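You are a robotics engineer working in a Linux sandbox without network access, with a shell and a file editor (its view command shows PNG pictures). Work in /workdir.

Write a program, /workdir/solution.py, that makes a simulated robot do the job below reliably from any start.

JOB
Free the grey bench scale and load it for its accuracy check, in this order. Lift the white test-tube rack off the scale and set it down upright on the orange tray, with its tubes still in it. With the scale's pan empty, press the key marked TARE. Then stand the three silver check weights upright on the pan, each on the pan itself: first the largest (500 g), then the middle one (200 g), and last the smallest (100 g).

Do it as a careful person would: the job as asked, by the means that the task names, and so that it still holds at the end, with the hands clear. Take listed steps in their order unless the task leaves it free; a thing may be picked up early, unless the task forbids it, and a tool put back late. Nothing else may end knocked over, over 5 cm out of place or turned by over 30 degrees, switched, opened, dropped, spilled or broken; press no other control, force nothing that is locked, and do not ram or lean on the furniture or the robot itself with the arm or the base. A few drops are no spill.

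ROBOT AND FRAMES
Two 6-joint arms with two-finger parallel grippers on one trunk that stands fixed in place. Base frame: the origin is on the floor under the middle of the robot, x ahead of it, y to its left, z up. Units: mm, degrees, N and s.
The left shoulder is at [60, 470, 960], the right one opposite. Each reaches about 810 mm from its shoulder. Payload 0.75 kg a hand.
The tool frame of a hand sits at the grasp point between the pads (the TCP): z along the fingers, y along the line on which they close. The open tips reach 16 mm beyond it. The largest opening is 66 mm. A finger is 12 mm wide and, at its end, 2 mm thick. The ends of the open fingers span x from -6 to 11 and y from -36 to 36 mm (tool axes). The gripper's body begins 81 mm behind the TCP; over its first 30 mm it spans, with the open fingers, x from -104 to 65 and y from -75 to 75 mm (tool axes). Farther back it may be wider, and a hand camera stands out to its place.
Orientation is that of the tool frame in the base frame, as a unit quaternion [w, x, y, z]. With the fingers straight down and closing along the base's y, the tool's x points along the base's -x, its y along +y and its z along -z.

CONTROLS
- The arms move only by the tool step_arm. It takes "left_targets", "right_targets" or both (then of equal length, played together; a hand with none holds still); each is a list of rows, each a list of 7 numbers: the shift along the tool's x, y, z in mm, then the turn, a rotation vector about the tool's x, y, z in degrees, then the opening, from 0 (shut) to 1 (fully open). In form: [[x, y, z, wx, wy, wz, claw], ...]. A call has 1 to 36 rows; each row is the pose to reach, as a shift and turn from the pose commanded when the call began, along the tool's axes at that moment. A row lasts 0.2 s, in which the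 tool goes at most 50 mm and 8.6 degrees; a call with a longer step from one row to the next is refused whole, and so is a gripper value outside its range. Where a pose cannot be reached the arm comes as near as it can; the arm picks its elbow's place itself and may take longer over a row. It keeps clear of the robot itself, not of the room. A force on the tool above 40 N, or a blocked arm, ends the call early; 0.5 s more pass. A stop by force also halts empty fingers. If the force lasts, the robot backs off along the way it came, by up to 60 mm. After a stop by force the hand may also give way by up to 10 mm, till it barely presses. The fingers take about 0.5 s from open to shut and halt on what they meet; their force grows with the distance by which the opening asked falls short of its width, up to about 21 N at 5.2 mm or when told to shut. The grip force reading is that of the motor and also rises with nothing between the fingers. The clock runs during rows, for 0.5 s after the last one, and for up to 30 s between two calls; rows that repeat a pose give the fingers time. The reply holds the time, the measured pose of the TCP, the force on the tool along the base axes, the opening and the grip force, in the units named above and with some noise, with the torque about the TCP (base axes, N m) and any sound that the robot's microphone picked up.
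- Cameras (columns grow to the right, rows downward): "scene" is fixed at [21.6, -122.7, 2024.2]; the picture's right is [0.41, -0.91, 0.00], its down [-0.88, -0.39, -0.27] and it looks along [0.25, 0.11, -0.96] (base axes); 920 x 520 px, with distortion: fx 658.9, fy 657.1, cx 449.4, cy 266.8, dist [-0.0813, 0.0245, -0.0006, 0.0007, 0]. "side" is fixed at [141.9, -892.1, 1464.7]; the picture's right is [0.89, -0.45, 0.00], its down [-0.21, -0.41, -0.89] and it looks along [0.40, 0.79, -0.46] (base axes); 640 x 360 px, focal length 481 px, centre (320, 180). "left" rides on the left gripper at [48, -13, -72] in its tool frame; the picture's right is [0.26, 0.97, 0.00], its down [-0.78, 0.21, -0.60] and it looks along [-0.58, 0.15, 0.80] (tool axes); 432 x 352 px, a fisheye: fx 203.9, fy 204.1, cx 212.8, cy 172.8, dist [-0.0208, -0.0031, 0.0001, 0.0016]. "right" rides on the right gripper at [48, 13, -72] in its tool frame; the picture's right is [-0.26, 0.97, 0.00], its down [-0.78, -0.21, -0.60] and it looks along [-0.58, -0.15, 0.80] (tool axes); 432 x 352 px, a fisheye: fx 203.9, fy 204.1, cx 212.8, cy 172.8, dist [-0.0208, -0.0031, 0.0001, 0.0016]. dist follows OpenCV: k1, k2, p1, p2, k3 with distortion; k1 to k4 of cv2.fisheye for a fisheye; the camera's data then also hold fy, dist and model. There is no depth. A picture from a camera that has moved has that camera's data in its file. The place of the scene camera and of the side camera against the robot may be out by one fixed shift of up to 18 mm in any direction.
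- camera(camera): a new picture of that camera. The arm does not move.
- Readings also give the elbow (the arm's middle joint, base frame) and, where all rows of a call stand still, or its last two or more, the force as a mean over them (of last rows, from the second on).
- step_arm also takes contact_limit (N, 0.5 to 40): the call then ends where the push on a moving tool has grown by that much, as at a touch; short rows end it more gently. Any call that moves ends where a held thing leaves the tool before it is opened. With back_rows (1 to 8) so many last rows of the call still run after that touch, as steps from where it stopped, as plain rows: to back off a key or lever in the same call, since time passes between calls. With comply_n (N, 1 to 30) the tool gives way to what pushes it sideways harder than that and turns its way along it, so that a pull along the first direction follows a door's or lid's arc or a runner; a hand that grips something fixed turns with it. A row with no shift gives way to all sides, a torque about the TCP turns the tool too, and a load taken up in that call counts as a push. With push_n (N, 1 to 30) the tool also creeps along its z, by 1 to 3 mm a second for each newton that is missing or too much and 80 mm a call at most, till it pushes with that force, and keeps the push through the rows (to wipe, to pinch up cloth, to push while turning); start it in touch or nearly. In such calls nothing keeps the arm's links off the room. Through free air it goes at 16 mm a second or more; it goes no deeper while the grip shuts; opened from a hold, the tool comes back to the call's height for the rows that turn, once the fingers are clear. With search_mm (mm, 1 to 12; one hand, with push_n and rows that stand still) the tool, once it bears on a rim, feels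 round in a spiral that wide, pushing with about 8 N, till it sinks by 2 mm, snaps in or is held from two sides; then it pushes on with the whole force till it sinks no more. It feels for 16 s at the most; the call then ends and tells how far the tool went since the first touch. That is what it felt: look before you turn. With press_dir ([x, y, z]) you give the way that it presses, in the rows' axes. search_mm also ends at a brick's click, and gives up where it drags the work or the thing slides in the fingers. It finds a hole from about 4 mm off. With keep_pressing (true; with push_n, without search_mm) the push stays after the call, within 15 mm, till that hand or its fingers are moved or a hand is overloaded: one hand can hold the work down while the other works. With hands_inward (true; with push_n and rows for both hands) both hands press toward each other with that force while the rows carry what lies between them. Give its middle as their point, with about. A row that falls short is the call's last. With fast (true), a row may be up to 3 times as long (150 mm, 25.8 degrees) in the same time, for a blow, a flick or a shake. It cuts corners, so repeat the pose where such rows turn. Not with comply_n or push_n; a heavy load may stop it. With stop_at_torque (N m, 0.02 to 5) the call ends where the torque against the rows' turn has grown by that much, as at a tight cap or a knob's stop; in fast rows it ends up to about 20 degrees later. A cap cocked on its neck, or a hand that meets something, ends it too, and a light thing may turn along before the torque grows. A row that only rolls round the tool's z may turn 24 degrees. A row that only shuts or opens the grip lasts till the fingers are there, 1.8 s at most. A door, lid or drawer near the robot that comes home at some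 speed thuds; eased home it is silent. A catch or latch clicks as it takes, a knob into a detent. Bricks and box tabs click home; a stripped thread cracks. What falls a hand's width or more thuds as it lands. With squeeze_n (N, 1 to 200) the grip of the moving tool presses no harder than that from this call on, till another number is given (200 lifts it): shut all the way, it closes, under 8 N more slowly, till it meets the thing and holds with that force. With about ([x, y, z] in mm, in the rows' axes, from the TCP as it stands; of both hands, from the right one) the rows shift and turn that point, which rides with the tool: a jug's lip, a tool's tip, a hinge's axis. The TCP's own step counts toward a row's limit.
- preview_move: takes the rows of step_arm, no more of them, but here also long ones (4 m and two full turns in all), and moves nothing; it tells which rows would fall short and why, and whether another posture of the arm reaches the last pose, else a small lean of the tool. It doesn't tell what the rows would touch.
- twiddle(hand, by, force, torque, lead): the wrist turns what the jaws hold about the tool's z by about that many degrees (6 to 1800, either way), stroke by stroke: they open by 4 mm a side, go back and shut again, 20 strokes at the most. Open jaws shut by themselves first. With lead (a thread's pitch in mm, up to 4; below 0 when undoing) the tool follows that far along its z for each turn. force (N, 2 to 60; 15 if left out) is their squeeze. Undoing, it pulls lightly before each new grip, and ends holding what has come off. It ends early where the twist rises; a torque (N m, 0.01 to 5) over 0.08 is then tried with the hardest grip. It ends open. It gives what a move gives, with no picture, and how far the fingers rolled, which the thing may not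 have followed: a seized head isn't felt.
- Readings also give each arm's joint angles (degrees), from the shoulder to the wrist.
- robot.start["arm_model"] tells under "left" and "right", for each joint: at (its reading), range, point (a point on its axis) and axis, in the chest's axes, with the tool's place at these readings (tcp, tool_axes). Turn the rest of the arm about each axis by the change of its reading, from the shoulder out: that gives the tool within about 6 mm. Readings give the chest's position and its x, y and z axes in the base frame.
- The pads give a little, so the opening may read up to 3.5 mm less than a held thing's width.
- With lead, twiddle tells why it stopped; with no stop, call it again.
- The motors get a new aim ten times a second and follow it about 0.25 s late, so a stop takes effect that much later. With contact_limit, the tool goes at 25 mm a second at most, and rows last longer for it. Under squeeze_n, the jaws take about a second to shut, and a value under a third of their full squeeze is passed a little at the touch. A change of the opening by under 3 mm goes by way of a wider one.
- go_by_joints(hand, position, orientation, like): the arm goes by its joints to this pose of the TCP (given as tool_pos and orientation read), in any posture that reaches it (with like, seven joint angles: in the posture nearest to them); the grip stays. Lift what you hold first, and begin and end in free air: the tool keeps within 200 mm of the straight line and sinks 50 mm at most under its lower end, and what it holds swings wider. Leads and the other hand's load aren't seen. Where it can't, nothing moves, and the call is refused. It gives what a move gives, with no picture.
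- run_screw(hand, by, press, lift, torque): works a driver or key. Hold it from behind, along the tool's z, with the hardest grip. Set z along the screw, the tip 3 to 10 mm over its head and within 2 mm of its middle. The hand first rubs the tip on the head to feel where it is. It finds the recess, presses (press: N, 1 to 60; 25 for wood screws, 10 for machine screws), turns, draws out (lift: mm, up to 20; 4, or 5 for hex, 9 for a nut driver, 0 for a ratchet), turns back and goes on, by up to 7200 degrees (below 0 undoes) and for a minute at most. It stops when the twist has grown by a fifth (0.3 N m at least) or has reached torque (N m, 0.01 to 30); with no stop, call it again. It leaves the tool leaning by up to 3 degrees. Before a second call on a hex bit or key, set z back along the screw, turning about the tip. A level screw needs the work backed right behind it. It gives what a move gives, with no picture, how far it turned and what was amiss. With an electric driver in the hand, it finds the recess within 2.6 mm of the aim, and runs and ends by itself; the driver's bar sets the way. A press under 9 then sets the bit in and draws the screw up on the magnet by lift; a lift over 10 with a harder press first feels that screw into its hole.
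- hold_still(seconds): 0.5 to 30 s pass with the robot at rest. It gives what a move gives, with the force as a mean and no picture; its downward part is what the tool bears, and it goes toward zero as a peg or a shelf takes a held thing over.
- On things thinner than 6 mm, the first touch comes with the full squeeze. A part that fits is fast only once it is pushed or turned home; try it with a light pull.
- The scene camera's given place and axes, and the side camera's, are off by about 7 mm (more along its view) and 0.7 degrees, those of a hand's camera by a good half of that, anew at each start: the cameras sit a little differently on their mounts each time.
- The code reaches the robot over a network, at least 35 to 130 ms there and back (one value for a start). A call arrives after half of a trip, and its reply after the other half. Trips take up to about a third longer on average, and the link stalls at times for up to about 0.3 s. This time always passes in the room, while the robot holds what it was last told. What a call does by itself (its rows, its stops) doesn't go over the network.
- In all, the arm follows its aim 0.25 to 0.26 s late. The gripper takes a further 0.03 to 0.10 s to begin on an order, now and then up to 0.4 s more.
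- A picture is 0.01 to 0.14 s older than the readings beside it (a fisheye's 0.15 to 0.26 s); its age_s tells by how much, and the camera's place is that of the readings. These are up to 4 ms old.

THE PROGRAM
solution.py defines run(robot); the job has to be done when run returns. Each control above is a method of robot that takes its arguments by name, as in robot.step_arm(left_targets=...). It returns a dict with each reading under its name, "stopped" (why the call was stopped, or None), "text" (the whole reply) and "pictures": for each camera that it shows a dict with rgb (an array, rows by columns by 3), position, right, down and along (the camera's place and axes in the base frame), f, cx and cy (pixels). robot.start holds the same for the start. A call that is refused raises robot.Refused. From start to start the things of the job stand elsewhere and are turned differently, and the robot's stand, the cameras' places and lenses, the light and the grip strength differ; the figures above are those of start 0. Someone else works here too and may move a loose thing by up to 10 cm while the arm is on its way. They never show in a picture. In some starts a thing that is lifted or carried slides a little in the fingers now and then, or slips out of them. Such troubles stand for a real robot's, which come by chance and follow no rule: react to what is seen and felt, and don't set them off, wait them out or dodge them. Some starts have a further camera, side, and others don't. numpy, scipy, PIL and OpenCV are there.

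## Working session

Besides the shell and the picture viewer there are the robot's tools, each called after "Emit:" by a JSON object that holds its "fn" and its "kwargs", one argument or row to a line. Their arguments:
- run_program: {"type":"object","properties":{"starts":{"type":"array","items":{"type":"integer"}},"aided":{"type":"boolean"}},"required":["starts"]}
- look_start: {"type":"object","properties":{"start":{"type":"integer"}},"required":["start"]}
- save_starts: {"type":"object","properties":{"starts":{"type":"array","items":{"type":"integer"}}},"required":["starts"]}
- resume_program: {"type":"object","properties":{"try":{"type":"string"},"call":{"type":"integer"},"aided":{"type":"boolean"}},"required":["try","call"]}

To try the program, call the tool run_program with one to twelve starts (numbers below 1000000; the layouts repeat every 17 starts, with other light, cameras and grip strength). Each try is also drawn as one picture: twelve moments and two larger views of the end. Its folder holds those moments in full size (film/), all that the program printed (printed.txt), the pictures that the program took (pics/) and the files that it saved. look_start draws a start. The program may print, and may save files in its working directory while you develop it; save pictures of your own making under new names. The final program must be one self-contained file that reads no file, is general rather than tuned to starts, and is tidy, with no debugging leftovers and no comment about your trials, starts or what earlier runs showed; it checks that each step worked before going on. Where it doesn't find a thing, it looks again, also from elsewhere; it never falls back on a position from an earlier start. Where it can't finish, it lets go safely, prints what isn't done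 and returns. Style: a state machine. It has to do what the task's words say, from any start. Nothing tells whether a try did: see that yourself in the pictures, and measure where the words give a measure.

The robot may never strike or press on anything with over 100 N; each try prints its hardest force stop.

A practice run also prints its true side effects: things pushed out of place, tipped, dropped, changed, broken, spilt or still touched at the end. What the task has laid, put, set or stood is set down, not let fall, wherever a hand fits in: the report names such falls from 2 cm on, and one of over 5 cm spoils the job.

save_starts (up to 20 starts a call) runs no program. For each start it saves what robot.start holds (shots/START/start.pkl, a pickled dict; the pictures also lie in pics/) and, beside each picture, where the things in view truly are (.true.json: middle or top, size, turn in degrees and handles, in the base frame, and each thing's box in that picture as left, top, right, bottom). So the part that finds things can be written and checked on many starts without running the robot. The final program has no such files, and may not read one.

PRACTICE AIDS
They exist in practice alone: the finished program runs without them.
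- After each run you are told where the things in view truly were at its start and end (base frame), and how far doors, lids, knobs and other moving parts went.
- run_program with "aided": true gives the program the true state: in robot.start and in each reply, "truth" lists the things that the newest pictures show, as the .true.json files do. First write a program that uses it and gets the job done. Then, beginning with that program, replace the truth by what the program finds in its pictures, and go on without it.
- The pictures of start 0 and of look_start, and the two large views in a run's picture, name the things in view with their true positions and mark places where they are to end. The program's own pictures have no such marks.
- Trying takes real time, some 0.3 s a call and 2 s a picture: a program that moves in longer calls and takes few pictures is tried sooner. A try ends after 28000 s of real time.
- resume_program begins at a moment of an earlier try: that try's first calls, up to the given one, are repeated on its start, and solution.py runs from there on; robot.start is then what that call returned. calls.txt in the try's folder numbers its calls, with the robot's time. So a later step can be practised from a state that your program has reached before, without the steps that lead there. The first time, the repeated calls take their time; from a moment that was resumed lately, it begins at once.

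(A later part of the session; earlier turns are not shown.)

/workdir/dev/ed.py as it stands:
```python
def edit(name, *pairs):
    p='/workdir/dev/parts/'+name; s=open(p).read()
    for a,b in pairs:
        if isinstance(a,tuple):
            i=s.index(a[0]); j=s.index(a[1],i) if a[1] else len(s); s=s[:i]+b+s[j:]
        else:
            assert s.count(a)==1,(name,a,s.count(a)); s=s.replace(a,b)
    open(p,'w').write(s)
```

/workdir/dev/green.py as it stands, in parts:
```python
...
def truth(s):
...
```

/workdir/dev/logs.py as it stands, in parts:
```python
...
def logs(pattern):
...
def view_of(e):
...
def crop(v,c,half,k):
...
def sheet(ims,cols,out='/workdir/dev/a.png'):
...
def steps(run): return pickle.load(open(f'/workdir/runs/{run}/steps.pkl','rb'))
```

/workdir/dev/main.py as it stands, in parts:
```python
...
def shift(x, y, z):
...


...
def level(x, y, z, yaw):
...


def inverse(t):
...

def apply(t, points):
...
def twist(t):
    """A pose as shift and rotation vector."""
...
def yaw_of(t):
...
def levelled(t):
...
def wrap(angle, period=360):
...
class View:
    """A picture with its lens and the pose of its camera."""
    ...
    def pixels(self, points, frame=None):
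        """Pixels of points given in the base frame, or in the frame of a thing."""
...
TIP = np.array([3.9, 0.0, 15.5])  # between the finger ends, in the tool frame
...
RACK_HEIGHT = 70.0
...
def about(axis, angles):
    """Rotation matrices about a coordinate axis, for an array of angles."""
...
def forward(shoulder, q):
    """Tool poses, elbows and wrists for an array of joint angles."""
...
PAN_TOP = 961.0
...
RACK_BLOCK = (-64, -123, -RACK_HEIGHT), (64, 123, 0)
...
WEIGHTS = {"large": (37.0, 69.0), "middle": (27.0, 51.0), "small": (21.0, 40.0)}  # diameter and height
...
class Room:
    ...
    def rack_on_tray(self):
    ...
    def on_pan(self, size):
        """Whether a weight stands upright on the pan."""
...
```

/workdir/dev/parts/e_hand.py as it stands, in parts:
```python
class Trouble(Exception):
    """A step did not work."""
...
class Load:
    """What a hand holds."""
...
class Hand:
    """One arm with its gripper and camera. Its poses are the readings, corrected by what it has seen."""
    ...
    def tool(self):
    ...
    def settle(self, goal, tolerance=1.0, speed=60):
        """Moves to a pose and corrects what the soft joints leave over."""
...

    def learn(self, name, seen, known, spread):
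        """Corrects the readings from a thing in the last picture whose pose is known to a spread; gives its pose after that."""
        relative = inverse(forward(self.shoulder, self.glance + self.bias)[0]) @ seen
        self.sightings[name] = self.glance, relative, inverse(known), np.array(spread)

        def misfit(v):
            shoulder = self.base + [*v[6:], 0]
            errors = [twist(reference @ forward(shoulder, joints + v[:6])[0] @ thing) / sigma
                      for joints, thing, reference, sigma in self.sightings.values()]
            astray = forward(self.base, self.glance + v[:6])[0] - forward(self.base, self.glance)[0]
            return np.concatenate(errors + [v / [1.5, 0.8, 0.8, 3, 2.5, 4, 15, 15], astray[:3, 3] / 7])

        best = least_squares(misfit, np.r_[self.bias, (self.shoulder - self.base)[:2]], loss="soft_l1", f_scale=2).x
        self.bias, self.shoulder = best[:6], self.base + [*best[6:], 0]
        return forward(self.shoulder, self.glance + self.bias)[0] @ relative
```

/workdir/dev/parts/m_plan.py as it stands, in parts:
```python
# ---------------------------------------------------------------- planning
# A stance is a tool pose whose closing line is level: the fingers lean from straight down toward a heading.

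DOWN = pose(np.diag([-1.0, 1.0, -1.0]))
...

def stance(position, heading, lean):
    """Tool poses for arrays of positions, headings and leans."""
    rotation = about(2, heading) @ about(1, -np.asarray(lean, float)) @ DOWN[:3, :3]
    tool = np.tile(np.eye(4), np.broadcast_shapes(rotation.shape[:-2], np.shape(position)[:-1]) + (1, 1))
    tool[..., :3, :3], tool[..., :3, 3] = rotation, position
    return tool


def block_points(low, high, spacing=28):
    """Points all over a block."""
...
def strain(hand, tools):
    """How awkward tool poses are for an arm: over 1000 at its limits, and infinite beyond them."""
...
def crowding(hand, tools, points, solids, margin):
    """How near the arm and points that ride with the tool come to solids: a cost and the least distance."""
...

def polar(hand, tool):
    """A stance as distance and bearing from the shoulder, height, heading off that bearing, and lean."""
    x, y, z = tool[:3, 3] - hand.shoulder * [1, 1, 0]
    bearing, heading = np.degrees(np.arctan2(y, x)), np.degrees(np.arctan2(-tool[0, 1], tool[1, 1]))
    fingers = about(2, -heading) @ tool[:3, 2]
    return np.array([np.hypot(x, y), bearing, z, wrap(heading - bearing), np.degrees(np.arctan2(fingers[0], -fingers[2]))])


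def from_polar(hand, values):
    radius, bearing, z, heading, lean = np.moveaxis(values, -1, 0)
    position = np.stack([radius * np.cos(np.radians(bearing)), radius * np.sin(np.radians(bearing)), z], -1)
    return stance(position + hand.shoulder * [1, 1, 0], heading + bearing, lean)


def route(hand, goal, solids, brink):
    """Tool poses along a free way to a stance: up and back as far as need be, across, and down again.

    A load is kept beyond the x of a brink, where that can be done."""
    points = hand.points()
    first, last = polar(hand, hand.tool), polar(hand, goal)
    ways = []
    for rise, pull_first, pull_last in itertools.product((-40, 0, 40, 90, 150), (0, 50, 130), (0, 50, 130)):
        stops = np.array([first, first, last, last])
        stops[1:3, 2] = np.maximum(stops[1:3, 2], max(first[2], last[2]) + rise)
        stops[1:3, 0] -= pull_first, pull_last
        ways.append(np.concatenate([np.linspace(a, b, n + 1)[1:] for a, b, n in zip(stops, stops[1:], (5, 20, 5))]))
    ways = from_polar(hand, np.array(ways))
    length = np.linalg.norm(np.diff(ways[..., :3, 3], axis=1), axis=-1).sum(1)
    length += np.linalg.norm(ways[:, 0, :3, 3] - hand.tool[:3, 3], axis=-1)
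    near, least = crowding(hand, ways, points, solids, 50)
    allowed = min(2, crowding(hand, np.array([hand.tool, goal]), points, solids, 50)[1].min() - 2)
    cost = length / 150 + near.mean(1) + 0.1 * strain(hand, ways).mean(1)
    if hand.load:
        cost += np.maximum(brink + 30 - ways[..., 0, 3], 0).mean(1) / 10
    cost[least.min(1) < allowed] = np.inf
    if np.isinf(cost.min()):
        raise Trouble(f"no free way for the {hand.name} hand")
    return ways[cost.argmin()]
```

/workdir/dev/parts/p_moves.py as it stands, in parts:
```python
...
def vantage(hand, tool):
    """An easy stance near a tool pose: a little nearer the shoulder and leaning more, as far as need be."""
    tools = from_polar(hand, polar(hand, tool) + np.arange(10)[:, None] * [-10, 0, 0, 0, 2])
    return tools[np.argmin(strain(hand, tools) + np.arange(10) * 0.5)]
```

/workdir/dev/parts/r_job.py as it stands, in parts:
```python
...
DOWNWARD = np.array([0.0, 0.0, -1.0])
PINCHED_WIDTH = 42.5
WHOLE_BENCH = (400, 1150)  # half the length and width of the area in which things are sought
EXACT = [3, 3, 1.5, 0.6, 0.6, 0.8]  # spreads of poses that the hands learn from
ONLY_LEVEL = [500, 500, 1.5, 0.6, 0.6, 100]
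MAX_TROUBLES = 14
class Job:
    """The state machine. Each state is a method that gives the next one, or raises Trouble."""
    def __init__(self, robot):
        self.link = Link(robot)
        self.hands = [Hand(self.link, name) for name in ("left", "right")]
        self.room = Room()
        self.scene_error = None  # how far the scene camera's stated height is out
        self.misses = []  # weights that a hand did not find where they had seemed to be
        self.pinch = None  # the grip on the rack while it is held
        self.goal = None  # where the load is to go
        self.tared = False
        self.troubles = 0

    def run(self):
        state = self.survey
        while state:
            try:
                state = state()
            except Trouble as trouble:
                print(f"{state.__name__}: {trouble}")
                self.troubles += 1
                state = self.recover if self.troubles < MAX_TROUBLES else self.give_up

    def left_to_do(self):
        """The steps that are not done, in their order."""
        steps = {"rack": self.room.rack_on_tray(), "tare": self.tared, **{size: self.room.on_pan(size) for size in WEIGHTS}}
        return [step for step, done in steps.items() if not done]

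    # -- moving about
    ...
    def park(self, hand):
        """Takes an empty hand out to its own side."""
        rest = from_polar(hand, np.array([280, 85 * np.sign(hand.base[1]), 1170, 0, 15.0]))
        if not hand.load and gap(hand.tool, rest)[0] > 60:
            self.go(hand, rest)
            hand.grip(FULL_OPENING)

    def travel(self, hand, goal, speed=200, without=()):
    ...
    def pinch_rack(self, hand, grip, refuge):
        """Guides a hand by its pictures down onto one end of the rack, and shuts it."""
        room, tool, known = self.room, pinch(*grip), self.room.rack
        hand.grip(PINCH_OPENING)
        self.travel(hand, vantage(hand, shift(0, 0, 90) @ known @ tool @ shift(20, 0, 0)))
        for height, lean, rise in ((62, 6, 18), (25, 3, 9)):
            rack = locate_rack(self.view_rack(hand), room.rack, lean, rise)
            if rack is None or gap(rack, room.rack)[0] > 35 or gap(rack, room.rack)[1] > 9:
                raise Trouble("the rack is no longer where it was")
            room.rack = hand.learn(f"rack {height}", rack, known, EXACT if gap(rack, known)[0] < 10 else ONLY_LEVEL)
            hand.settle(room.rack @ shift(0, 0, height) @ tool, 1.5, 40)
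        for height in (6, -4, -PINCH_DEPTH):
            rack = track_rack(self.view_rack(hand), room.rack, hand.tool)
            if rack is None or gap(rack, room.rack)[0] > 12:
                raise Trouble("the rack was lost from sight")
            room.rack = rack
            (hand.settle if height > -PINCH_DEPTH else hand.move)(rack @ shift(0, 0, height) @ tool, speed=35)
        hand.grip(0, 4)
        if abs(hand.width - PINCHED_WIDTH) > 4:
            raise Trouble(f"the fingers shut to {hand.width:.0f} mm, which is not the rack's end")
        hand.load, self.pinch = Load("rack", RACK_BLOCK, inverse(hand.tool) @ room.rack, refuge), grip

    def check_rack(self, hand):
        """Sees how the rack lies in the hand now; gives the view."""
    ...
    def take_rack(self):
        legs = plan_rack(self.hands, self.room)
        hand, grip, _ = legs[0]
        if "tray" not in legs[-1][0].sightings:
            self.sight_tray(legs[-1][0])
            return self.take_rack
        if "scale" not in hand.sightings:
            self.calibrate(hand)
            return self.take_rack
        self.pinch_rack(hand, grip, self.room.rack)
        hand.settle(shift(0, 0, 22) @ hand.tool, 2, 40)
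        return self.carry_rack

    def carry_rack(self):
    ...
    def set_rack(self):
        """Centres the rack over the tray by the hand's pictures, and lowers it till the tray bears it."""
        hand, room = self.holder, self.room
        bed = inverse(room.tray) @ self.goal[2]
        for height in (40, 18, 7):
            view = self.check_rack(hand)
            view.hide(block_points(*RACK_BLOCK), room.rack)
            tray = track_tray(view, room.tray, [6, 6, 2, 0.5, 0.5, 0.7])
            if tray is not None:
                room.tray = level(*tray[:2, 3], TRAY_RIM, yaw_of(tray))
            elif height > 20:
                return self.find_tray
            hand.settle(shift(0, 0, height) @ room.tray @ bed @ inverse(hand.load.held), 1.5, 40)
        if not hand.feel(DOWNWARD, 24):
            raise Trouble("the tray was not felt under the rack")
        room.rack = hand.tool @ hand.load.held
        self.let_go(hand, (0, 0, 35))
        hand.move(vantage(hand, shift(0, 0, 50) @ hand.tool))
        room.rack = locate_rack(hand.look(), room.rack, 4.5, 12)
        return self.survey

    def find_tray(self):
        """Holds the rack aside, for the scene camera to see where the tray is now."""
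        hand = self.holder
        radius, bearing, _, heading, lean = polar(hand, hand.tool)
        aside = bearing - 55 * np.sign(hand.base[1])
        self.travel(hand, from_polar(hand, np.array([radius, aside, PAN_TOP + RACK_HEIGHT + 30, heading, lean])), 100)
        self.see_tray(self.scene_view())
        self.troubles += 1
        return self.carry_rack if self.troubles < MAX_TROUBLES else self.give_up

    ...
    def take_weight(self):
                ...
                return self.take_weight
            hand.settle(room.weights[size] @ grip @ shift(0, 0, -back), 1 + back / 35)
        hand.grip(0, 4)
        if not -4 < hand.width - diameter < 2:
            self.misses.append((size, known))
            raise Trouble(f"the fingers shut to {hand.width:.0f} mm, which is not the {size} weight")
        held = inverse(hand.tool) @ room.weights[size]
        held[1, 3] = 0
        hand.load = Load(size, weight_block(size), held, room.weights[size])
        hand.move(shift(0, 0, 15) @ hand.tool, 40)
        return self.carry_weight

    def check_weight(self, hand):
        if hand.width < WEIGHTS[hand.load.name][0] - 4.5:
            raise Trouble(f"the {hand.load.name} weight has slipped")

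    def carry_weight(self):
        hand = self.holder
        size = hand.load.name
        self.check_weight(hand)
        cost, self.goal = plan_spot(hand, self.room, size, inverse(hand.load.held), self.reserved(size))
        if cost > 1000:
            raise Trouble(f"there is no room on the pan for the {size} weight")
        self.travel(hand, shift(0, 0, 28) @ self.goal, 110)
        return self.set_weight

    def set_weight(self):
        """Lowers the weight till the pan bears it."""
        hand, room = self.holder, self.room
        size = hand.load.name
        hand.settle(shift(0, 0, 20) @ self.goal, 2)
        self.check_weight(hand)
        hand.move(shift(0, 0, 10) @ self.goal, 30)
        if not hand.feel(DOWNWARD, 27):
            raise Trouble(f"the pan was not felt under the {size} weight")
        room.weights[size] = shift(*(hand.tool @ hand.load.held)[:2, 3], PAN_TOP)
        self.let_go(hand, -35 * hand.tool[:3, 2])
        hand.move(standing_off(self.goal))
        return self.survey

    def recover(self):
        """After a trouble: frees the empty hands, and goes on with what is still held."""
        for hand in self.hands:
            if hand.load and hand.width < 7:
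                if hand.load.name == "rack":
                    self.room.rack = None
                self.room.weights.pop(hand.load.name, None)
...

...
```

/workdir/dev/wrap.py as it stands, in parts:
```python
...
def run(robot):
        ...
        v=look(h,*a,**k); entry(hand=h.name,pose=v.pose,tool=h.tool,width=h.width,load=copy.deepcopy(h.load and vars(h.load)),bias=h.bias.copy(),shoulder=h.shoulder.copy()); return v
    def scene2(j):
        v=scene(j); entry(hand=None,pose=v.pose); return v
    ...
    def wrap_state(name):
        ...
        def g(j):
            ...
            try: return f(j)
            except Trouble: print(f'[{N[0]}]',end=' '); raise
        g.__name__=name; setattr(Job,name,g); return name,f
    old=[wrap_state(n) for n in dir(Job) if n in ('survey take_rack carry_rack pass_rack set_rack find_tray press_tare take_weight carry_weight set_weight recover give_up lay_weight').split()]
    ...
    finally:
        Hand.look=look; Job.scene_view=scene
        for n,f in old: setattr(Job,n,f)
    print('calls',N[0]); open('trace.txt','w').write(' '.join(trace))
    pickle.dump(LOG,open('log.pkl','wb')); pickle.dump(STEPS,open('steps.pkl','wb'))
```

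```bash
cd /workdir/dev; python - <<'EOF'
from ed import edit
edit('e_hand.py',
(('    def learn',None),
'''    def learn(self, name, seen, known, spread):
        """Corrects the readings from a thing in the last picture whose pose is known to a spread; gives its pose after that."""
        relative = inverse(forward(self.shoulder, self.glance + self.bias)[0]) @ seen
        sightings = self.sightings | {name: (self.glance, relative, inverse(known), np.array(spread))}

        def misfit(v):
            shoulder = self.base + [*v[6:], 0]
            errors = [twist(reference @ forward(shoulder, joints + v[:6])[0] @ thing) / sigma
                      for joints, thing, reference, sigma in sightings.values()]
            astray = forward(self.base, self.glance + v[:6])[0] - forward(self.base, self.glance)[0]
            return np.concatenate(errors + [v / [1.5, 0.8, 0.8, 3, 2.5, 4, 15, 15], astray[:3, 3] / 7])

        fit = least_squares(misfit, np.r_[self.bias, (self.shoulder - self.base)[:2]], loss="soft_l1", f_scale=2)
        if np.abs(fit.fun).max() > 12:
            raise Trouble(f"what the {self.name} hand sees does not agree with its readings")
        self.sightings, self.bias, self.shoulder = sightings, fit.x[:6], self.base + [*fit.x[6:], 0]
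        return forward(self.shoulder, self.glance + self.bias)[0] @ relative
'''))
edit('m_plan.py',
('''# A stance is a tool pose whose closing line is level: the fingers lean from straight down toward a heading.''',
'''# In a stance the fingers lean from straight down toward a heading; their closing line is level, but for a cant.'''),
('''def stance(position, heading, lean):
    """Tool poses for arrays of positions, headings and leans."""
    rotation = about(2, heading) @ about(1, -np.asarray(lean, float)) @ DOWN[:3, :3]''',
'''def stance(position, heading, lean, cant=0):
    """Tool poses for arrays of positions, headings and leans."""
    rotation = about(2, heading) @ about(0, cant) @ about(1, -np.asarray(lean, float)) @ DOWN[:3, :3]'''),
(('def polar',None),
'''def polar(hand, tool):
    """A tool pose as distance and bearing from the shoulder, height, heading off that bearing, lean and cant."""
    x, y, z = tool[:3, 3] - hand.shoulder * [1, 1, 0]
    bearing, heading, cant = np.degrees([np.arctan2(y, x), np.arctan2(-tool[0, 1], tool[1, 1]), np.arcsin(tool[2, 1])])
    fingers = about(0, -cant) @ about(2, -heading) @ tool[:3, 2]
    lean = np.degrees(np.arctan2(fingers[0], -fingers[2]))
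    return np.array([np.hypot(x, y), bearing, z, wrap(heading - bearing), lean, cant])


def from_polar(hand, values):
    radius, bearing, z, heading, lean, cant = np.moveaxis(values, -1, 0)
    position = np.stack([radius * np.cos(np.radians(bearing)), radius * np.sin(np.radians(bearing)), z], -1)
    return stance(position + hand.shoulder * [1, 1, 0], heading + bearing, lean, cant)


def route(hand, goal, solids, brink):
    """Tool poses along a free way to a goal: up and back as far as need be, across, and down again.

    A load is kept low, and beyond the x of a brink where that can be done."""
    points, margin = hand.points(), 28 if hand.load else 50
    first, last = polar(hand, hand.tool), polar(hand, goal)
    ways = []
    for rise, pull_first, pull_last in itertools.product((-40, 0, 20, 45, 90, 150), (0, 50, 130), (0, 50, 130)):
        stops = np.array([first, first, last, last])
        stops[1:3, 2] = np.maximum(stops[1:3, 2], max(first[2], last[2]) + rise)
        stops[1:3, 0] -= pull_first, pull_last
        ways.append(np.concatenate([np.linspace(a, b, n + 1)[1:] for a, b, n in zip(stops, stops[1:], (5, 20, 5))]))
    ways = from_polar(hand, np.array(ways))
    length = np.linalg.norm(np.diff(ways[..., :3, 3], axis=1), axis=-1).sum(1)
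    length += np.linalg.norm(ways[:, 0, :3, 3] - hand.tool[:3, 3], axis=-1)
    near, least = crowding(hand, ways, points, solids, margin)
    allowed = min(2, crowding(hand, np.array([hand.tool, goal]), points, solids, margin)[1].min() - 2)
    cost = length / 150 + near.mean(1) + 0.1 * strain(hand, ways).mean(1)
    if hand.load:
        cost += np.maximum(brink + 30 - ways[..., 0, 3], 0).mean(1) / 10 + ways[..., 2, 3].max(1) / 40
    cost[least.min(1) < allowed] = np.inf
    if np.isinf(cost.min()):
        raise Trouble(f"no free way for the {hand.name} hand")
    return ways[cost.argmin()]
'''))
edit('p_moves.py',('[-10, 0, 0, 0, 2])','[-10, 0, 0, 0, 2, 0])'))
edit('r_job.py',
('1170, 0, 15.0]))','1170, 0, 15, 0]))'),
('''        self.tared = False
''','''        self.placed = set()  # the things that a hand has set down, and has not taken up since
        self.tared = False
'''),
('''            except Trouble as trouble:
                print(f"{state.__name__}: {trouble}")
                self.troubles += 1
                state = self.recover if self.troubles < MAX_TROUBLES else self.give_up
''','''            except (Trouble, ValueError) as trouble:
                print(f"{state.__name__}: {trouble}")
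                self.troubles += 1
                state = self.recover if self.troubles < MAX_TROUBLES else self.give_up
'''),
('''        steps = {"rack": self.room.rack_on_tray(), "tare": self.tared, **{size: self.room.on_pan(size) for size in WEIGHTS}}
        return [step for step, done in steps.items() if not done]
''','''        steps = {"rack": "rack" in self.placed and self.room.rack_on_tray(), "tare": self.tared}
        steps |= {size: size in self.placed and self.room.on_pan(size) for size in WEIGHTS}
        return [step for step, done in steps.items() if not done]
'''),
('''        hand.load, self.pinch = Load("rack"''','''        self.placed.discard("rack")
        hand.load, self.pinch = Load("rack"'''),
('''        self.pinch_rack(hand, grip, self.room.rack)
        hand.settle(shift(0, 0, 22) @ hand.tool, 2, 40)
        return self.carry_rack
''','''        self.pinch_rack(hand, grip, levelled(self.room.rack))
        top = apply(self.room.rack, block_points(*RACK_BLOCK))[:, 2].max()
        lifted = level(*self.room.rack[:2, 3], top + 20, yaw_of(self.room.rack))
        hand.settle(lifted @ inverse(hand.load.held), 2, 40)
        self.check_rack(hand)
        hand.settle(lifted @ inverse(hand.load.held), 2, 40)
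        return self.carry_rack
'''),
('''        room.rack = hand.tool @ hand.load.held
''','''        room.rack = hand.tool @ hand.load.held
        self.placed.add("rack")
'''),
('''        radius, bearing, _, heading, lean = polar(hand, hand.tool)
        aside = bearing - 55 * np.sign(hand.base[1])
        self.travel(hand, from_polar(hand, np.array([radius, aside, PAN_TOP + RACK_HEIGHT + 30, heading, lean])), 100)
''','''        aside = polar(hand, hand.tool)
        aside[1:3] = aside[1] - 55 * np.sign(hand.base[1]), PAN_TOP + RACK_HEIGHT + 30
        self.travel(hand, from_polar(hand, aside), 100)
'''),
('''        hand.load = Load(size,''','''        self.placed.discard(size)
        hand.load = Load(size,'''),
(('    def check_weight','    def carry_weight'),
'''    def check_weight(self, hand):
        """Tells by the fingers' width whether the weight has slid down to its knob since the last check, and notes it."""
        load = hand.load
        diameter, height = WEIGHTS[load.name]
        if hand.width < EMPTY_WIDTH:
            raise Trouble(f"the {load.name} weight is no longer in the hand")
        pads = (hand.tool @ shift(TIP[0], 0, TIP[2] - 4))[:3, 3]
        slid = hand.width < diameter - 4.5 and apply(inverse(hand.tool @ load.held), pads)[2] < 0.8 * height
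        if slid:
            load.held = inverse(hand.tool) @ shift(*pads - [0, 0, 0.9 * height])
        return slid

'''),
('''        hand.settle(shift(0, 0, 20) @ self.goal, 2)
        self.check_weight(hand)
''','''        hand.settle(shift(0, 0, 20) @ self.goal, 2)
        if self.check_weight(hand):
            return self.carry_weight
'''),
('''        room.weights[size] = shift(*(hand.tool @ hand.load.held)[:2, 3], PAN_TOP)
''','''        room.weights[size] = shift(*(hand.tool @ hand.load.held)[:2, 3], PAN_TOP)
        self.placed.add(size)
'''),
('''        self.travel(hand, shift(0, 0, 28) @ self.goal, 110)
        return self.set_weight
''','''        self.travel(hand, shift(0, 0, 25) @ self.goal, 110)
        return self.carry_weight if self.check_weight(hand) else self.set_weight
'''),
('hand.width < 7:','hand.width < EMPTY_WIDTH:'),
('PINCHED_WIDTH = 42.5\n','PINCHED_WIDTH = 42.5\nEMPTY_WIDTH = 5.0\n'),
)
edit('../wrap.py',
("    def scene2(j):","""    learn=Hand.learn; ls=main.least_squares
    def learn2(h,name,*a):
        def ls2(*a,**k): r=ls(*a,**k); MIS.append((name,round(float(np.abs(r.fun).max()),1))); return r
        main.least_squares=ls2
        try: return learn(h,name,*a)
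        finally: main.least_squares=ls
    Hand.learn=learn2; MIS=[]
    def scene2(j):"""),
("        Hand.look=look; Job.scene_view=scene\n","        Hand.look=look; Job.scene_view=scene; Hand.learn=learn\n"),
("write(' '.join(trace))","write(' '.join(trace)+'\\n'+str(MIS))"),
("except Trouble: print(f'[{N[0]}]',end=' '); raise","except Trouble: print(f'[{N[0]}]',end=' '); raise\n            except ValueError: print(traceback.format_exc()[-600:]); raise"))
EOF
sh mk.sh; python -c "import wrap"
```

```text
(no output)
```

Emit:
{"fn": "run_program", "kwargs": {
  "starts": [10,13,15,2,3,4,5,6],
  "aided": true
}}

```text
start 10: the program ran to its end; ended at 339 s after 162 calls; force stops 0; side effects: none; picture: runs/014_start10/film.png
truly, at the start (base frame, mm): test-tube rack middle [510.0, 501.0, 997.0], turned -180.0 degrees; orange tray middle [500.0, 831.0, 859.0], turned 0.0 degrees; tare key middle [300.0, 432.0, 902.0], slid to -0.0 (shut 0.0, open 2.0); large check weight middle [321.0, 301.0, 884.0], turned 117.0 degrees; scale pan top [480.0, 501.0, 961.0], turned -90.0 degrees; middle check weight middle [663.0, 322.0, 875.0], turned -54.0 degrees; small check weight middle [364.0, 845.0, 870.0], turned 138.0 degrees; tube cap middle [458.0, 471.0, 1079.0], turned -133.0 degrees; tube cap middle [500.0, 392.0, 1079.0], turned -135.0 degrees; empty tube middle [458.0, 471.0, 1024.0], turned -133.0 degrees; waste tube middle [500.0, 392.0, 1024.0], turned -135.0 degrees; spray bottle trigger middle [533.0, -570.0, 1075.0], turned to -0.0 degrees (shut 0.0, open 20.0); tube cap middle [500.0, 511.0, 1079.0], turned 152.0 degrees; tube cap middle [541.0, 451.0, 1079.0], turned 134.0 degrees; sponge middle [365.0, -445.0, 866.0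]; empty tube middle [500.0, 511.0, 1024.0], turned 152.0 degrees
truly, at the end (base frame, mm): test-tube rack middle [500.0, 832.0, 889.0], turned -180.0 degrees; orange tray middle [500.0, 831.0, 859.0], turned 0.0 degrees; tare key middle [300.0, 432.0, 902.0], slid to -0.0 (shut 0.0, open 2.0); large check weight middle [421.0, 588.0, 996.0], turned 72.0 degrees; scale pan top [480.0, 501.0, 961.0], turned -90.0 degrees; middle check weight middle [499.0, 589.0, 987.0], turned 6.0 degrees; small check weight middle [503.0, 499.0, 982.0], turned 140.0 degrees; scale power key middle [300.0, 576.0, 902.0], slid to -0.0 (shut 0.0, open 2.0); tube cap middle [448.0, 802.0, 971.0], turned -133.0 degrees; empty tube middle [448.0, 802.0, 916.0], turned -133.0 degrees; tube cap middle [490.0, 723.0, 971.0], turned -135.0 degrees
truly, parts that move: tare key slides from 0 (shut) to 2 (open) mm: -0 at the start, -0 to 1.5 on the way, -0 at the end; spray bottle trigger turns from 0 (shut) to 20 (open) degrees: -0 at the start, -0 to -0 on the way, -0 at the end; scale power key slides from 0 (shut) to 2 (open) mm: -0 at the start, -0 to -0 on the way, -0 at the end; centrifuge start key slides from 0 (shut) to 2 (open) mm: -0 at the start, -0 to -0 on the way, -0 at the end; centrifuge stop key slides from 0 (shut) to 2 (open) mm: -0 at the start, -0 to -0 on the way, -0 at the end; cell light button slides from 0 (shut) to 2 (open) mm: -0 at the start, -0 to -0 on the way, -0 at the end; top drawer slides from 0 (shut) to 475 (open) mm: 0 at the start, 0 to 0 on the way, 0 at the end; second drawer slides from 0 (shut) to 475 (open) mm: 0 at the start, 0 to 0 on the way, 0 at the end
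The scale is tared and loaded.
calls 162

start 13: the program ran to its end; ended at 374 s after 162 calls; force stops 3, the hardest at 40 N; side effects: none; picture: runs/014_start13/film.png
truly, at the start (base frame, mm): test-tube rack middle [541.0, 180.0, 997.0], turned -180.0 degrees; orange tray middle [533.0, 545.0, 859.0], turned 0.0 degrees; tare key middle [331.0, 111.0, 902.0], slid to -0.0 (shut 0.0, open 2.0); large check weight middle [412.0, -110.0, 884.0], turned -66.0 degrees; scale pan top [511.0, 180.0, 961.0], turned -90.0 degrees; middle check weight middle [588.0, -52.0, 875.0], turned -9.0 degrees; small check weight middle [330.0, 436.0, 870.0], turned -9.0 degrees; tube cap middle [489.0, 150.0, 1079.0], turned -133.0 degrees; scale power key middle [331.0, 255.0, 902.0], slid to -0.0 (shut 0.0, open 2.0); tube cap middle [531.0, 190.0, 1079.0], turned 152.0 degrees; stirring rod middle [305.0, -500.0, 853.0], turned -84.0 degrees; empty tube middle [489.0, 150.0, 1024.0], turned -133.0 degrees; lab beaker middle [520.0, -470.0, 897.0], turned -90.0 degrees; tube cap middle [593.0, 190.0, 1079.0], turned 130.0 degrees; tube cap middle [572.0, 130.0, 1079.0], turned 134.0 degrees; tube cap middle [531.0, 71.0, 1079.0], turned -135.0 degrees
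truly, at the end (base frame, mm): test-tube rack middle [532.0, 544.0, 889.0], turned 180.0 degrees; orange tray middle [533.0, 545.0, 859.0], turned 0.0 degrees; tare key middle [331.0, 111.0, 902.0], slid to -0.0 (shut 0.0, open 2.0); large check weight middle [535.0, 85.0, 996.0], turned -43.0 degrees; scale pan top [511.0, 180.0, 961.0], turned -90.0 degrees; middle check weight middle [452.0, 91.0, 987.0], turned 10.0 degrees; small check weight middle [492.0, 178.0, 982.0], turned -55.0 degrees; sponge middle [315.0, -795.0, 866.0]
truly, parts that move: tare key slides from 0 (shut) to 2 (open) mm: -0 at the start, -0 to 1.5 on the way, -0 at the end; scale power key slides from 0 (shut) to 2 (open) mm: -0 at the start, -0 to -0 on the way, -0 at the end; cell light button slides from 0 (shut) to 2 (open) mm: -0 at the start, -0 to -0 on the way, -0 at the end; top drawer slides from 0 (shut) to 475 (open) mm: 0 at the start, 0 to 0 on the way, 0 at the end; second drawer slides from 0 (shut) to 475 (open) mm: 0 at the start, 0 to 0 on the way, 0 at the end; vortex mixer key slides from 0 (shut) to 2 (open) mm: -0 at the start, -0 to -0 on the way, -0 at the end; vortex cup slides from 0 (shut) to 3 (open) mm: -0 at the start, -0 to -0 on the way, -0 at the end
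[87] carry_weight: the left hand was stopped: stopped in row 4 (left hand): the force on the tool passed its limit at 40 N (the readings are from after the stop); the commanded pose is now the measured one
[88] carry_weight: the left hand was stopped: stopped in row 7 (left hand): the force on the tool passed its limit at 40 N (the readings are from after the stop); the commanded pose is now the measured one
[89] carry_weight: the left hand was stopped: stopped in row 7 (left hand): the force on the tool passed its limit at 40 N (the readings are from after the stop); the commanded pose is now the measured one
The scale is tared and loaded.
calls 162

start 15: the program ran to its end; ended at 363 s after 162 calls; force stops 2, the hardest at 40 N; side effects: none; picture: runs/014_start15/film.png
truly, at the start (base frame, mm): test-tube rack middle [510.0, 188.0, 997.0], turned -180.0 degrees; orange tray middle [528.0, 528.0, 859.0], turned -173.0 degrees; tare key middle [300.0, 119.0, 902.0], slid to -0.0 (shut 0.0, open 2.0); large check weight middle [316.0, -2.0, 884.0], turned 95.0 degrees; scale pan top [480.0, 188.0, 961.0], turned -90.0 degrees; middle check weight middle [520.0, -61.0, 875.0], turned -95.0 degrees; small check weight middle [347.0, 501.0, 870.0], turned -78.0 degrees; tube cap middle [458.0, 158.0, 1079.0], turned -133.0 degrees; tube cap middle [500.0, 198.0, 1079.0], turned 152.0 degrees; scale power key middle [300.0, 263.0, 902.0], slid to -0.0 (shut 0.0, open 2.0); empty tube middle [458.0, 158.0, 1024.0], turned -133.0 degrees; empty tube middle [500.0, 198.0, 1024.0], turned 152.0 degrees; tube cap middle [562.0, 198.0, 1079.0], turned 130.0 degrees; tube cap middle [541.0, 138.0, 1079.0], turned 134.0 degrees; tube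 cap middle [500.0, 79.0, 1079.0], turned -135.0 degrees; empty tube middle [562.0, 198.0, 1024.0], turned 130.0 degrees
truly, at the end (base frame, mm): test-tube rack middle [530.0, 526.0, 889.0], turned -173.0 degrees; orange tray middle [528.0, 528.0, 859.0], turned -173.0 degrees; tare key middle [300.0, 119.0, 902.0], slid to -0.0 (shut 0.0, open 2.0); large check weight middle [499.0, 278.0, 996.0], turned -14.0 degrees; scale pan top [480.0, 188.0, 961.0], turned -90.0 degrees; middle check weight middle [419.0, 97.0, 987.0], turned -73.0 degrees; small check weight middle [462.0, 186.0, 982.0], turned -100.0 degrees; stirring rod middle [355.0, -650.0, 853.0], turned -84.0 degrees
truly, parts that move: tare key slides from 0 (shut) to 2 (open) mm: -0 at the start, -0 to 1.5 on the way, -0 at the end; scale power key slides from 0 (shut) to 2 (open) mm: -0 at the start, -0 to -0 on the way, -0 at the end; cell light button slides from 0 (shut) to 2 (open) mm: -0 at the start, -0 to -0 on the way, -0 at the end; top drawer slides from 0 (shut) to 475 (open) mm: 0 at the start, 0 to 0 on the way, 0 at the end
[94] carry_weight: the left hand was stopped: stopped in row 20 (left hand): the force on the tool passed its limit at 40 N (the readings are from after the stop); the commanded pose is now the measured one
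[95] carry_weight: the left hand was stopped: stopped in row 10 (left hand): the force on the tool passed its limit at 40 N (the readings are from after the stop); the commanded pose is now the measured one
The scale is tared and loaded.
calls 162

start 2: the program ran to its end; ended at 429 s after 209 calls; force stops 0; side effects: none; picture: runs/014_start2/film.png
truly, at the start (base frame, mm): test-tube rack middle [460.0, -214.0, 997.0], turned 180.0 degrees; orange tray middle [484.0, 168.0, 859.0], turned 94.0 degrees; tare key middle [250.0, -283.0, 902.0], slid to -0.0 (shut 0.0, open 2.0); large check weight middle [398.0, -549.0, 884.0], turned -111.0 degrees; scale pan top [430.0, -214.0, 961.0], turned -90.0 degrees; middle check weight middle [455.0, -481.0, 875.0], turned 35.0 degrees; small check weight middle [294.0, 75.0, 870.0], turned 45.0 degrees; tube cap middle [408.0, -244.0, 1079.0], turned -133.0 degrees; tube cap middle [450.0, -323.0, 1079.0], turned -135.0 degrees; empty tube middle [408.0, -244.0, 1024.0], turned -133.0 degrees; tube cap middle [450.0, -204.0, 1079.0], turned 152.0 degrees; waste tube middle [450.0, -323.0, 1024.0], turned -135.0 degrees; tube cap middle [491.0, -264.0, 1079.0], turned 134.0 degrees; empty tube middle [450.0, -204.0, 1024.0], turned 152.0 degrees; balance tube middle [491.0, -264.0, 1024.0], turned 134.0 degrees; tube cap middle [512.0, -204.0, 1079.0], turned 130.0 degrees
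truly, at the end (base frame, mm): test-tube rack middle [485.0, 167.0, 889.0], turned -87.0 degrees; orange tray middle [484.0, 168.0, 859.0], turned 94.0 degrees; tare key middle [250.0, -283.0, 902.0], slid to -0.0 (shut 0.0, open 2.0); large check weight middle [370.0, -303.0, 996.0], turned -66.0 degrees; scale pan top [430.0, -214.0, 961.0], turned -90.0 degrees; middle check weight middle [447.0, -303.0, 987.0], turned 35.0 degrees; small check weight middle [453.0, -166.0, 982.0], turned 22.0 degrees
truly, parts that move: tare key slides from 0 (shut) to 2 (open) mm: -0 at the start, -0 to 1.3 on the way, -0 at the end; scale power key slides from 0 (shut) to 2 (open) mm: -0 at the start, -0 to -0 on the way, -0 at the end; cell light button slides from 0 (shut) to 2 (open) mm: -0 at the start, -0 to -0 on the way, -0 at the end; top drawer slides from 0 (shut) to 475 (open) mm: 0 at the start, 0 to 0 on the way, 0 at the end; second drawer slides from 0 (shut) to 475 (open) mm: 0 at the start, 0 to 0 on the way, 0 at the end
The scale is tared and loaded.
calls 209

start 3: the program ran to its end; ended at 128 s after 59 calls; force stops 0; side effects: none; picture: runs/014_start3/film.png
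truly, at the start (base frame, mm): test-tube rack middle [460.0, -317.0, 997.0], turned 180.0 degrees; orange tray middle [411.0, 121.0, 859.0], turned 133.0 degrees; tare key middle [250.0, -386.0, 902.0], slid to -0.0 (shut 0.0, open 2.0); large check weight middle [473.0, -532.0, 884.0], turned -73.0 degrees; scale pan top [430.0, -317.0, 961.0], turned -90.0 degrees; middle check weight middle [472.0, -665.0, 875.0], turned 125.0 degrees; small check weight middle [323.0, -133.0, 870.0], turned -1.0 degrees; tube cap middle [408.0, -347.0, 1079.0], turned -133.0 degrees; empty tube middle [408.0, -347.0, 1024.0], turned -133.0 degrees; tube cap middle [450.0, -426.0, 1079.0], turned -135.0 degrees; tube cap middle [450.0, -307.0, 1079.0], turned 152.0 degrees; waste tube middle [450.0, -426.0, 1024.0], turned -135.0 degrees; tube cap middle [491.0, -367.0, 1079.0], turned 134.0 degrees; empty tube middle [450.0, -307.0, 1024.0], turned 152.0 degrees; balance tube middle [491.0, -367.0, 1024.0], turned 134.0 degrees; tube cap middle [512.0, -307.0, 1079.0], turned 130.0 degrees
truly, at the end (base frame, mm): test-tube rack middle [482.0, -306.0, 997.0], turned 170.0 degrees; orange tray middle [411.0, 121.0, 859.0], turned 133.0 degrees; tare key middle [250.0, -386.0, 902.0], slid to -0.0 (shut 0.0, open 2.0); large check weight middle [473.0, -532.0, 884.0], turned -73.0 degrees; scale pan top [430.0, -317.0, 961.0], turned -90.0 degrees; middle check weight middle [472.0, -665.0, 875.0], turned 125.0 degrees; small check weight middle [323.0, -133.0, 870.0], turned -1.0 degrees; stirring rod middle [305.0, -900.0, 853.0], turned -84.0 degrees
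truly, parts that move: tare key slides from 0 (shut) to 2 (open) mm: -0 at the start, -0 to -0 on the way, -0 at the end; scale power key slides from 0 (shut) to 2 (open) mm: -0 at the start, -0 to -0 on the way, -0 at the end
[39] pass_rack: the rack is not seen in the hand
[40] carry_rack: the rack is not seen in the hand
[41] carry_rack: the rack is not seen in the hand
[42] carry_rack: the rack is not seen in the hand
[43] carry_rack: the rack is not seen in the hand
[44] carry_rack: the rack is not seen in the hand
[45] carry_rack: the rack is not seen in the hand
[46] carry_rack: the rack is not seen in the hand
[47] carry_rack: the rack is not seen in the hand
[48] carry_rack: the rack is not seen in the hand
[49] carry_rack: the rack is not seen in the hand
[50] carry_rack: the rack is not seen in the hand
[51] carry_rack: the rack is not seen in the hand
[52] carry_rack: the rack is not seen in the hand
Not done: standing the rack on the tray, pressing TARE, standing the large weight on the pan, standing the middle weight on the pan, standing the small weight on the pan
calls 59

start 4: the program ran to its end; ended at 186 s after 80 calls; force stops 0; side effects: none; picture: runs/014_start4/film.png
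truly, at the start (base frame, mm): test-tube rack middle [510.0, -320.0, 997.0], turned 180.0 degrees; orange tray middle [514.0, 121.0, 859.0], turned -80.0 degrees; tare key middle [300.0, -389.0, 902.0], slid to -0.0 (shut 0.0, open 2.0); large check weight middle [545.0, -528.0, 884.0], turned -107.0 degrees; scale pan top [480.0, -320.0, 961.0], turned -90.0 degrees; middle check weight middle [644.0, -579.0, 875.0], turned -78.0 degrees; small check weight middle [426.0, -143.0, 870.0], turned 26.0 degrees; tube cap middle [458.0, -350.0, 1079.0], turned -133.0 degrees; empty tube middle [458.0, -350.0, 1024.0], turned -133.0 degrees; tube cap middle [500.0, -310.0, 1079.0], turned 152.0 degrees; tube cap middle [500.0, -429.0, 1079.0], turned -135.0 degrees; empty tube middle [500.0, -310.0, 1024.0], turned 152.0 degrees; scale power key middle [300.0, -245.0, 902.0], slid to -0.0 (shut 0.0, open 2.0); tube cap middle [541.0, -370.0, 1079.0], turned 134.0 degrees; waste tube middle [500.0, -429.0, 1024.0], turned -135.0 degrees; tube cap middle [562.0, -310.0, 1079.0], turned 130.0 degrees
truly, at the end (base frame, mm): test-tube rack middle [528.0, -312.0, 997.0], turned 179.0 degrees; orange tray middle [514.0, 121.0, 859.0], turned -80.0 degrees; tare key middle [300.0, -389.0, 902.0], slid to -0.0 (shut 0.0, open 2.0); large check weight middle [545.0, -528.0, 884.0], turned -107.0 degrees; middle check weight middle [644.0, -579.0, 875.0], turned -78.0 degrees; small check weight middle [426.0, -143.0, 870.0], turned 26.0 degrees
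truly, parts that move: tare key slides from 0 (shut) to 2 (open) mm: -0 at the start, -0 to -0 on the way, -0 at the end; scale power key slides from 0 (shut) to 2 (open) mm: -0 at the start, -0 to -0 on the way, -0 at the end; monitor power button slides from 0 (shut) to 2 (open) mm: -0 at the start, -0 to -0 on the way, -0 at the end
  ! 7 take_rack ['left hand out of reach, approached as far as the arm can: row 10 (row 10: joint 5 at its end (1 is at the shou']
  ! 10 take_rack ['left hand out of reach, approached as far as the arm can: row 9 (row 9: joint 5 at its end (1 is at the should']
  ! 15 take_rack ['left hand out of reach, approached as far as the arm can: row 3 (row 3: joint 5 at its end (1 is at the should']
  ! 48 carry_rack ['left hand out of reach, approached as far as the arm can: row 2 (row 2: joint 5 at its end (1 is at the should']
[52] pass_rack: no free way for the left hand
  ! 54 recover ['left hand out of reach, approached as far as the arm can: row 4 (row 4: joint 5 at its end (1 is at the should']
  ! 57 carry_rack ['left hand out of reach, approached as far as the arm can: row 3 (row 3: joint 5 at its end (1 is at the should']
  ! 62 pass_rack ['left hand out of reach, approached as far as the arm can: row 4 (row 4: joint 5 at its end (1 is at the should']
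[64] pass_rack: the rack is no longer where it was
  ! 66 recover ['left hand out of reach, approached as far as the arm can: row 9 (row 9: joint 5 at its end (1 is at the should']
[68] carry_rack: no free way for the left hand
[68] recover: no free way for the left hand
[68] recover: no free way for the left hand
[68] recover: no free way for the left hand
[68] recover: no free way for the left hand
[68] recover: no free way for the left hand
[68] recover: no free way for the left hand
[68] recover: no free way for the left hand
[68] recover: no free way for the left hand
[68] recover: no free way for the left hand
[68] recover: no free way for the left hand
[68] recover: no free way for the left hand
Not done: standing the rack on the tray, pressing TARE, standing the large weight on the pan, standing the middle weight on the pan, standing the small weight on the pan
calls 80

start 5: the program ran to its end; ended at 98 s after 30 calls; force stops 0; side effects: none; picture: runs/014_start5/film.png
truly, at the start (base frame, mm): test-tube rack middle [410.0, -233.0, 997.0], turned 180.0 degrees; orange tray middle [365.0, 227.0, 859.0], turned -148.0 degrees; tare key middle [200.0, -302.0, 902.0], slid to -0.0 (shut 0.0, open 2.0); large check weight middle [290.0, -524.0, 884.0], turned 30.0 degrees; scale pan top [380.0, -233.0, 961.0], turned -90.0 degrees; middle check weight middle [462.0, -574.0, 875.0], turned 119.0 degrees; small check weight middle [372.0, -16.0, 870.0], turned 40.0 degrees; tube cap middle [358.0, -263.0, 1079.0], turned -133.0 degrees; tube cap middle [400.0, -342.0, 1079.0], turned -135.0 degrees; empty tube middle [358.0, -263.0, 1024.0], turned -133.0 degrees; tube cap middle [400.0, -223.0, 1079.0], turned 152.0 degrees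; waste tube middle [400.0, -342.0, 1024.0], turned -135.0 degrees; tube cap middle [441.0, -283.0, 1079.0], turned 134.0 degrees; empty tube middle [400.0, -223.0, 1024.0], turned 152.0 degrees; balance tube middle [441.0, -283.0, 1024.0], turned 134.0 degrees; tube cap middle [462.0, -223.0, 1079.0], turned 130.0 degrees
truly, at the end (base frame, mm): test-tube rack middle [410.0, -233.0, 997.0], turned 180.0 degrees; orange tray middle [365.0, 227.0, 859.0], turned -148.0 degrees; tare key middle [200.0, -302.0, 902.0], slid to -0.0 (shut 0.0, open 2.0); large check weight middle [290.0, -524.0, 884.0], turned 30.0 degrees; scale pan top [380.0, -233.0, 961.0], turned -90.0 degrees; middle check weight middle [462.0, -574.0, 875.0], turned 119.0 degrees; small check weight middle [372.0, -16.0, 870.0], turned 40.0 degrees; stirring rod middle [255.0, -950.0, 853.0], turned -84.0 degrees
truly, parts that move: tare key slides from 0 (shut) to 2 (open) mm: -0 at the start, -0 to -0 on the way, -0 at the end
[4] survey: not found: rack, scale
[6] survey: not found: rack, scale
[8] survey: not found: rack, scale
[10] survey: not found: rack, scale
[12] survey: not found: rack, scale
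[14] survey: not found: rack, scale
[16] survey: not found: rack, scale
[18] survey: not found: rack, scale
[20] survey: not found: rack, scale
[22] survey: not found: rack, scale
[24] survey: not found: rack, scale
[26] survey: not found: rack, scale
[28] survey: not found: rack, scale
[30] survey: not found: rack, scale
Not done: standing the rack on the tray, pressing TARE, standing the large weight on the pan, standing the middle weight on the pan, standing the small weight on the pan
calls 30

start 6: the program ran to its end; ended at 404 s after 188 calls; force stops 0; side effects: none; picture: runs/014_start6/film.png
truly, at the start (base frame, mm): test-tube rack middle [510.0, -140.0, 997.0], turned 180.0 degrees; orange tray middle [500.0, 190.0, 859.0], turned 0.0 degrees; tare key middle [300.0, -209.0, 902.0], slid to -0.0 (shut 0.0, open 2.0); large check weight middle [341.0, -362.0, 884.0], turned -49.0 degrees; scale pan top [480.0, -140.0, 961.0], turned -90.0 degrees; middle check weight middle [500.0, -339.0, 875.0], turned -61.0 degrees; small check weight middle [347.0, 122.0, 870.0], turned -149.0 degrees; tube cap middle [458.0, -170.0, 1079.0], turned -133.0 degrees; tube cap middle [500.0, -249.0, 1079.0], turned -135.0 degrees; empty tube middle [458.0, -170.0, 1024.0], turned -133.0 degrees; tube cap middle [500.0, -130.0, 1079.0], turned 152.0 degrees; waste tube middle [500.0, -249.0, 1024.0], turned -135.0 degrees; tube cap middle [541.0, -190.0, 1079.0], turned 134.0 degrees; empty tube middle [500.0, -130.0, 1024.0], turned 152.0 degrees; balance tube middle [541.0, -190.0, 1024.0], turned 134.0 degrees; tube cap middle [562.0, -130.0, 1079.0], turned 130.0 degrees
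truly, at the end (base frame, mm): test-tube rack middle [502.0, 185.0, 889.0], turned 180.0 degrees; orange tray middle [500.0, 190.0, 859.0], turned 0.0 degrees; tare key middle [300.0, -209.0, 902.0], slid to -0.0 (shut 0.0, open 2.0); large check weight middle [415.0, -232.0, 996.0], turned -48.0 degrees; scale pan top [480.0, -140.0, 961.0], turned -90.0 degrees; middle check weight middle [498.0, -226.0, 987.0], turned -10.0 degrees; small check weight middle [499.0, -94.0, 982.0], turned -168.0 degrees; stirring rod middle [355.0, -750.0, 853.0], turned -84.0 degrees
truly, parts that move: tare key slides from 0 (shut) to 2 (open) mm: -0 at the start, -0 to 1.5 on the way, -0 at the end; scale power key slides from 0 (shut) to 2 (open) mm: -0 at the start, -0 to -0 on the way, -0 at the end; cell light button slides from 0 (shut) to 2 (open) mm: -0 at the start, -0 to -0 on the way, -0 at the end; top drawer slides from 0 (shut) to 475 (open) mm: 0 at the start, 0 to 0 on the way, 0 at the end; second drawer slides from 0 (shut) to 475 (open) mm: 0 at the start, 0 to 0 on the way, 0 at the end; vortex mixer key slides from 0 (shut) to 2 (open) mm: -0 at the start, -0 to -0 on the way, -0 at the end
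The scale is tared and loaded.
calls 188
```

```bash
cd /workdir/dev
for s in 10 13 15 2 6 3 4; do tail -1 ../runs/014_start$s/trace.txt; echo; done; python -c "
from logs import *
e=next(logs('014_start5')); v=view_of(e)
c=v.pixels(np.array([300,-233,900.])); a=crop(v,c,(300,220),1.5)
ims=[a]
for s in (7,11,18):
    st=pickle.load(open(f'/workdir/shots/{s}/start.pkl','rb')); v=View(st['pictures']['scene'],zoom=2)
    from green import truth
    T=truth(s); p=np.array(T['scale pan'].get('top',T['scale pan'].get('centre')))
    ims.append(crop(v,v.pixels(p-[80,0,60]),(300,220),1.5))
sheet(ims,2)
"
```

```text
[('tray', 1.6), ('scale', 2.1), ('rack 62', 2.1), ('rack 25', 2.7), ('key', 2.7), ('large', 2.7), ('middle', 2.7), ('small', 3.0)]
[('tray', 1.1), ('scale', 3.0), ('rack 62', 2.9), ('rack 25', 3.0), ('key', 2.9), ('large', 2.9), ('scale', 0.5), ('middle', 0.7), ('small', 3.0)]
[('tray', 1.3), ('scale', 1.4), ('rack 62', 1.5), ('rack 25', 1.6), ('key', 1.5), ('large', 1.5), ('scale', 1.0), ('middle', 1.1), ('small', 1.5)]
[('tray', 1.0), ('scale', 1.6), ('rack 62', 1.7), ('rack 25', 1.9), ('rack 62', 1.2), ('rack 25', 1.3), ('key', 2.5), ('large', 2.7), ('middle', 2.7), ('small', 2.8)]
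[('tray', 0.6), ('scale', 1.2), ('rack 62', 1.0), ('rack 25', 1.1), ('rack 62', 1.6), ('rack 25', 2.3), ('key', 1.5), ('large', 1.5), ('middle', 2.1), ('small', 2.3)]
[('tray', 1.3), ('scale', 1.5), ('rack 62', 1.6), ('rack 25', 1.5)]
[('tray', 1.0), ('scale', 1.8), ('rack 62', 1.7), ('rack 25', 1.7)]
```

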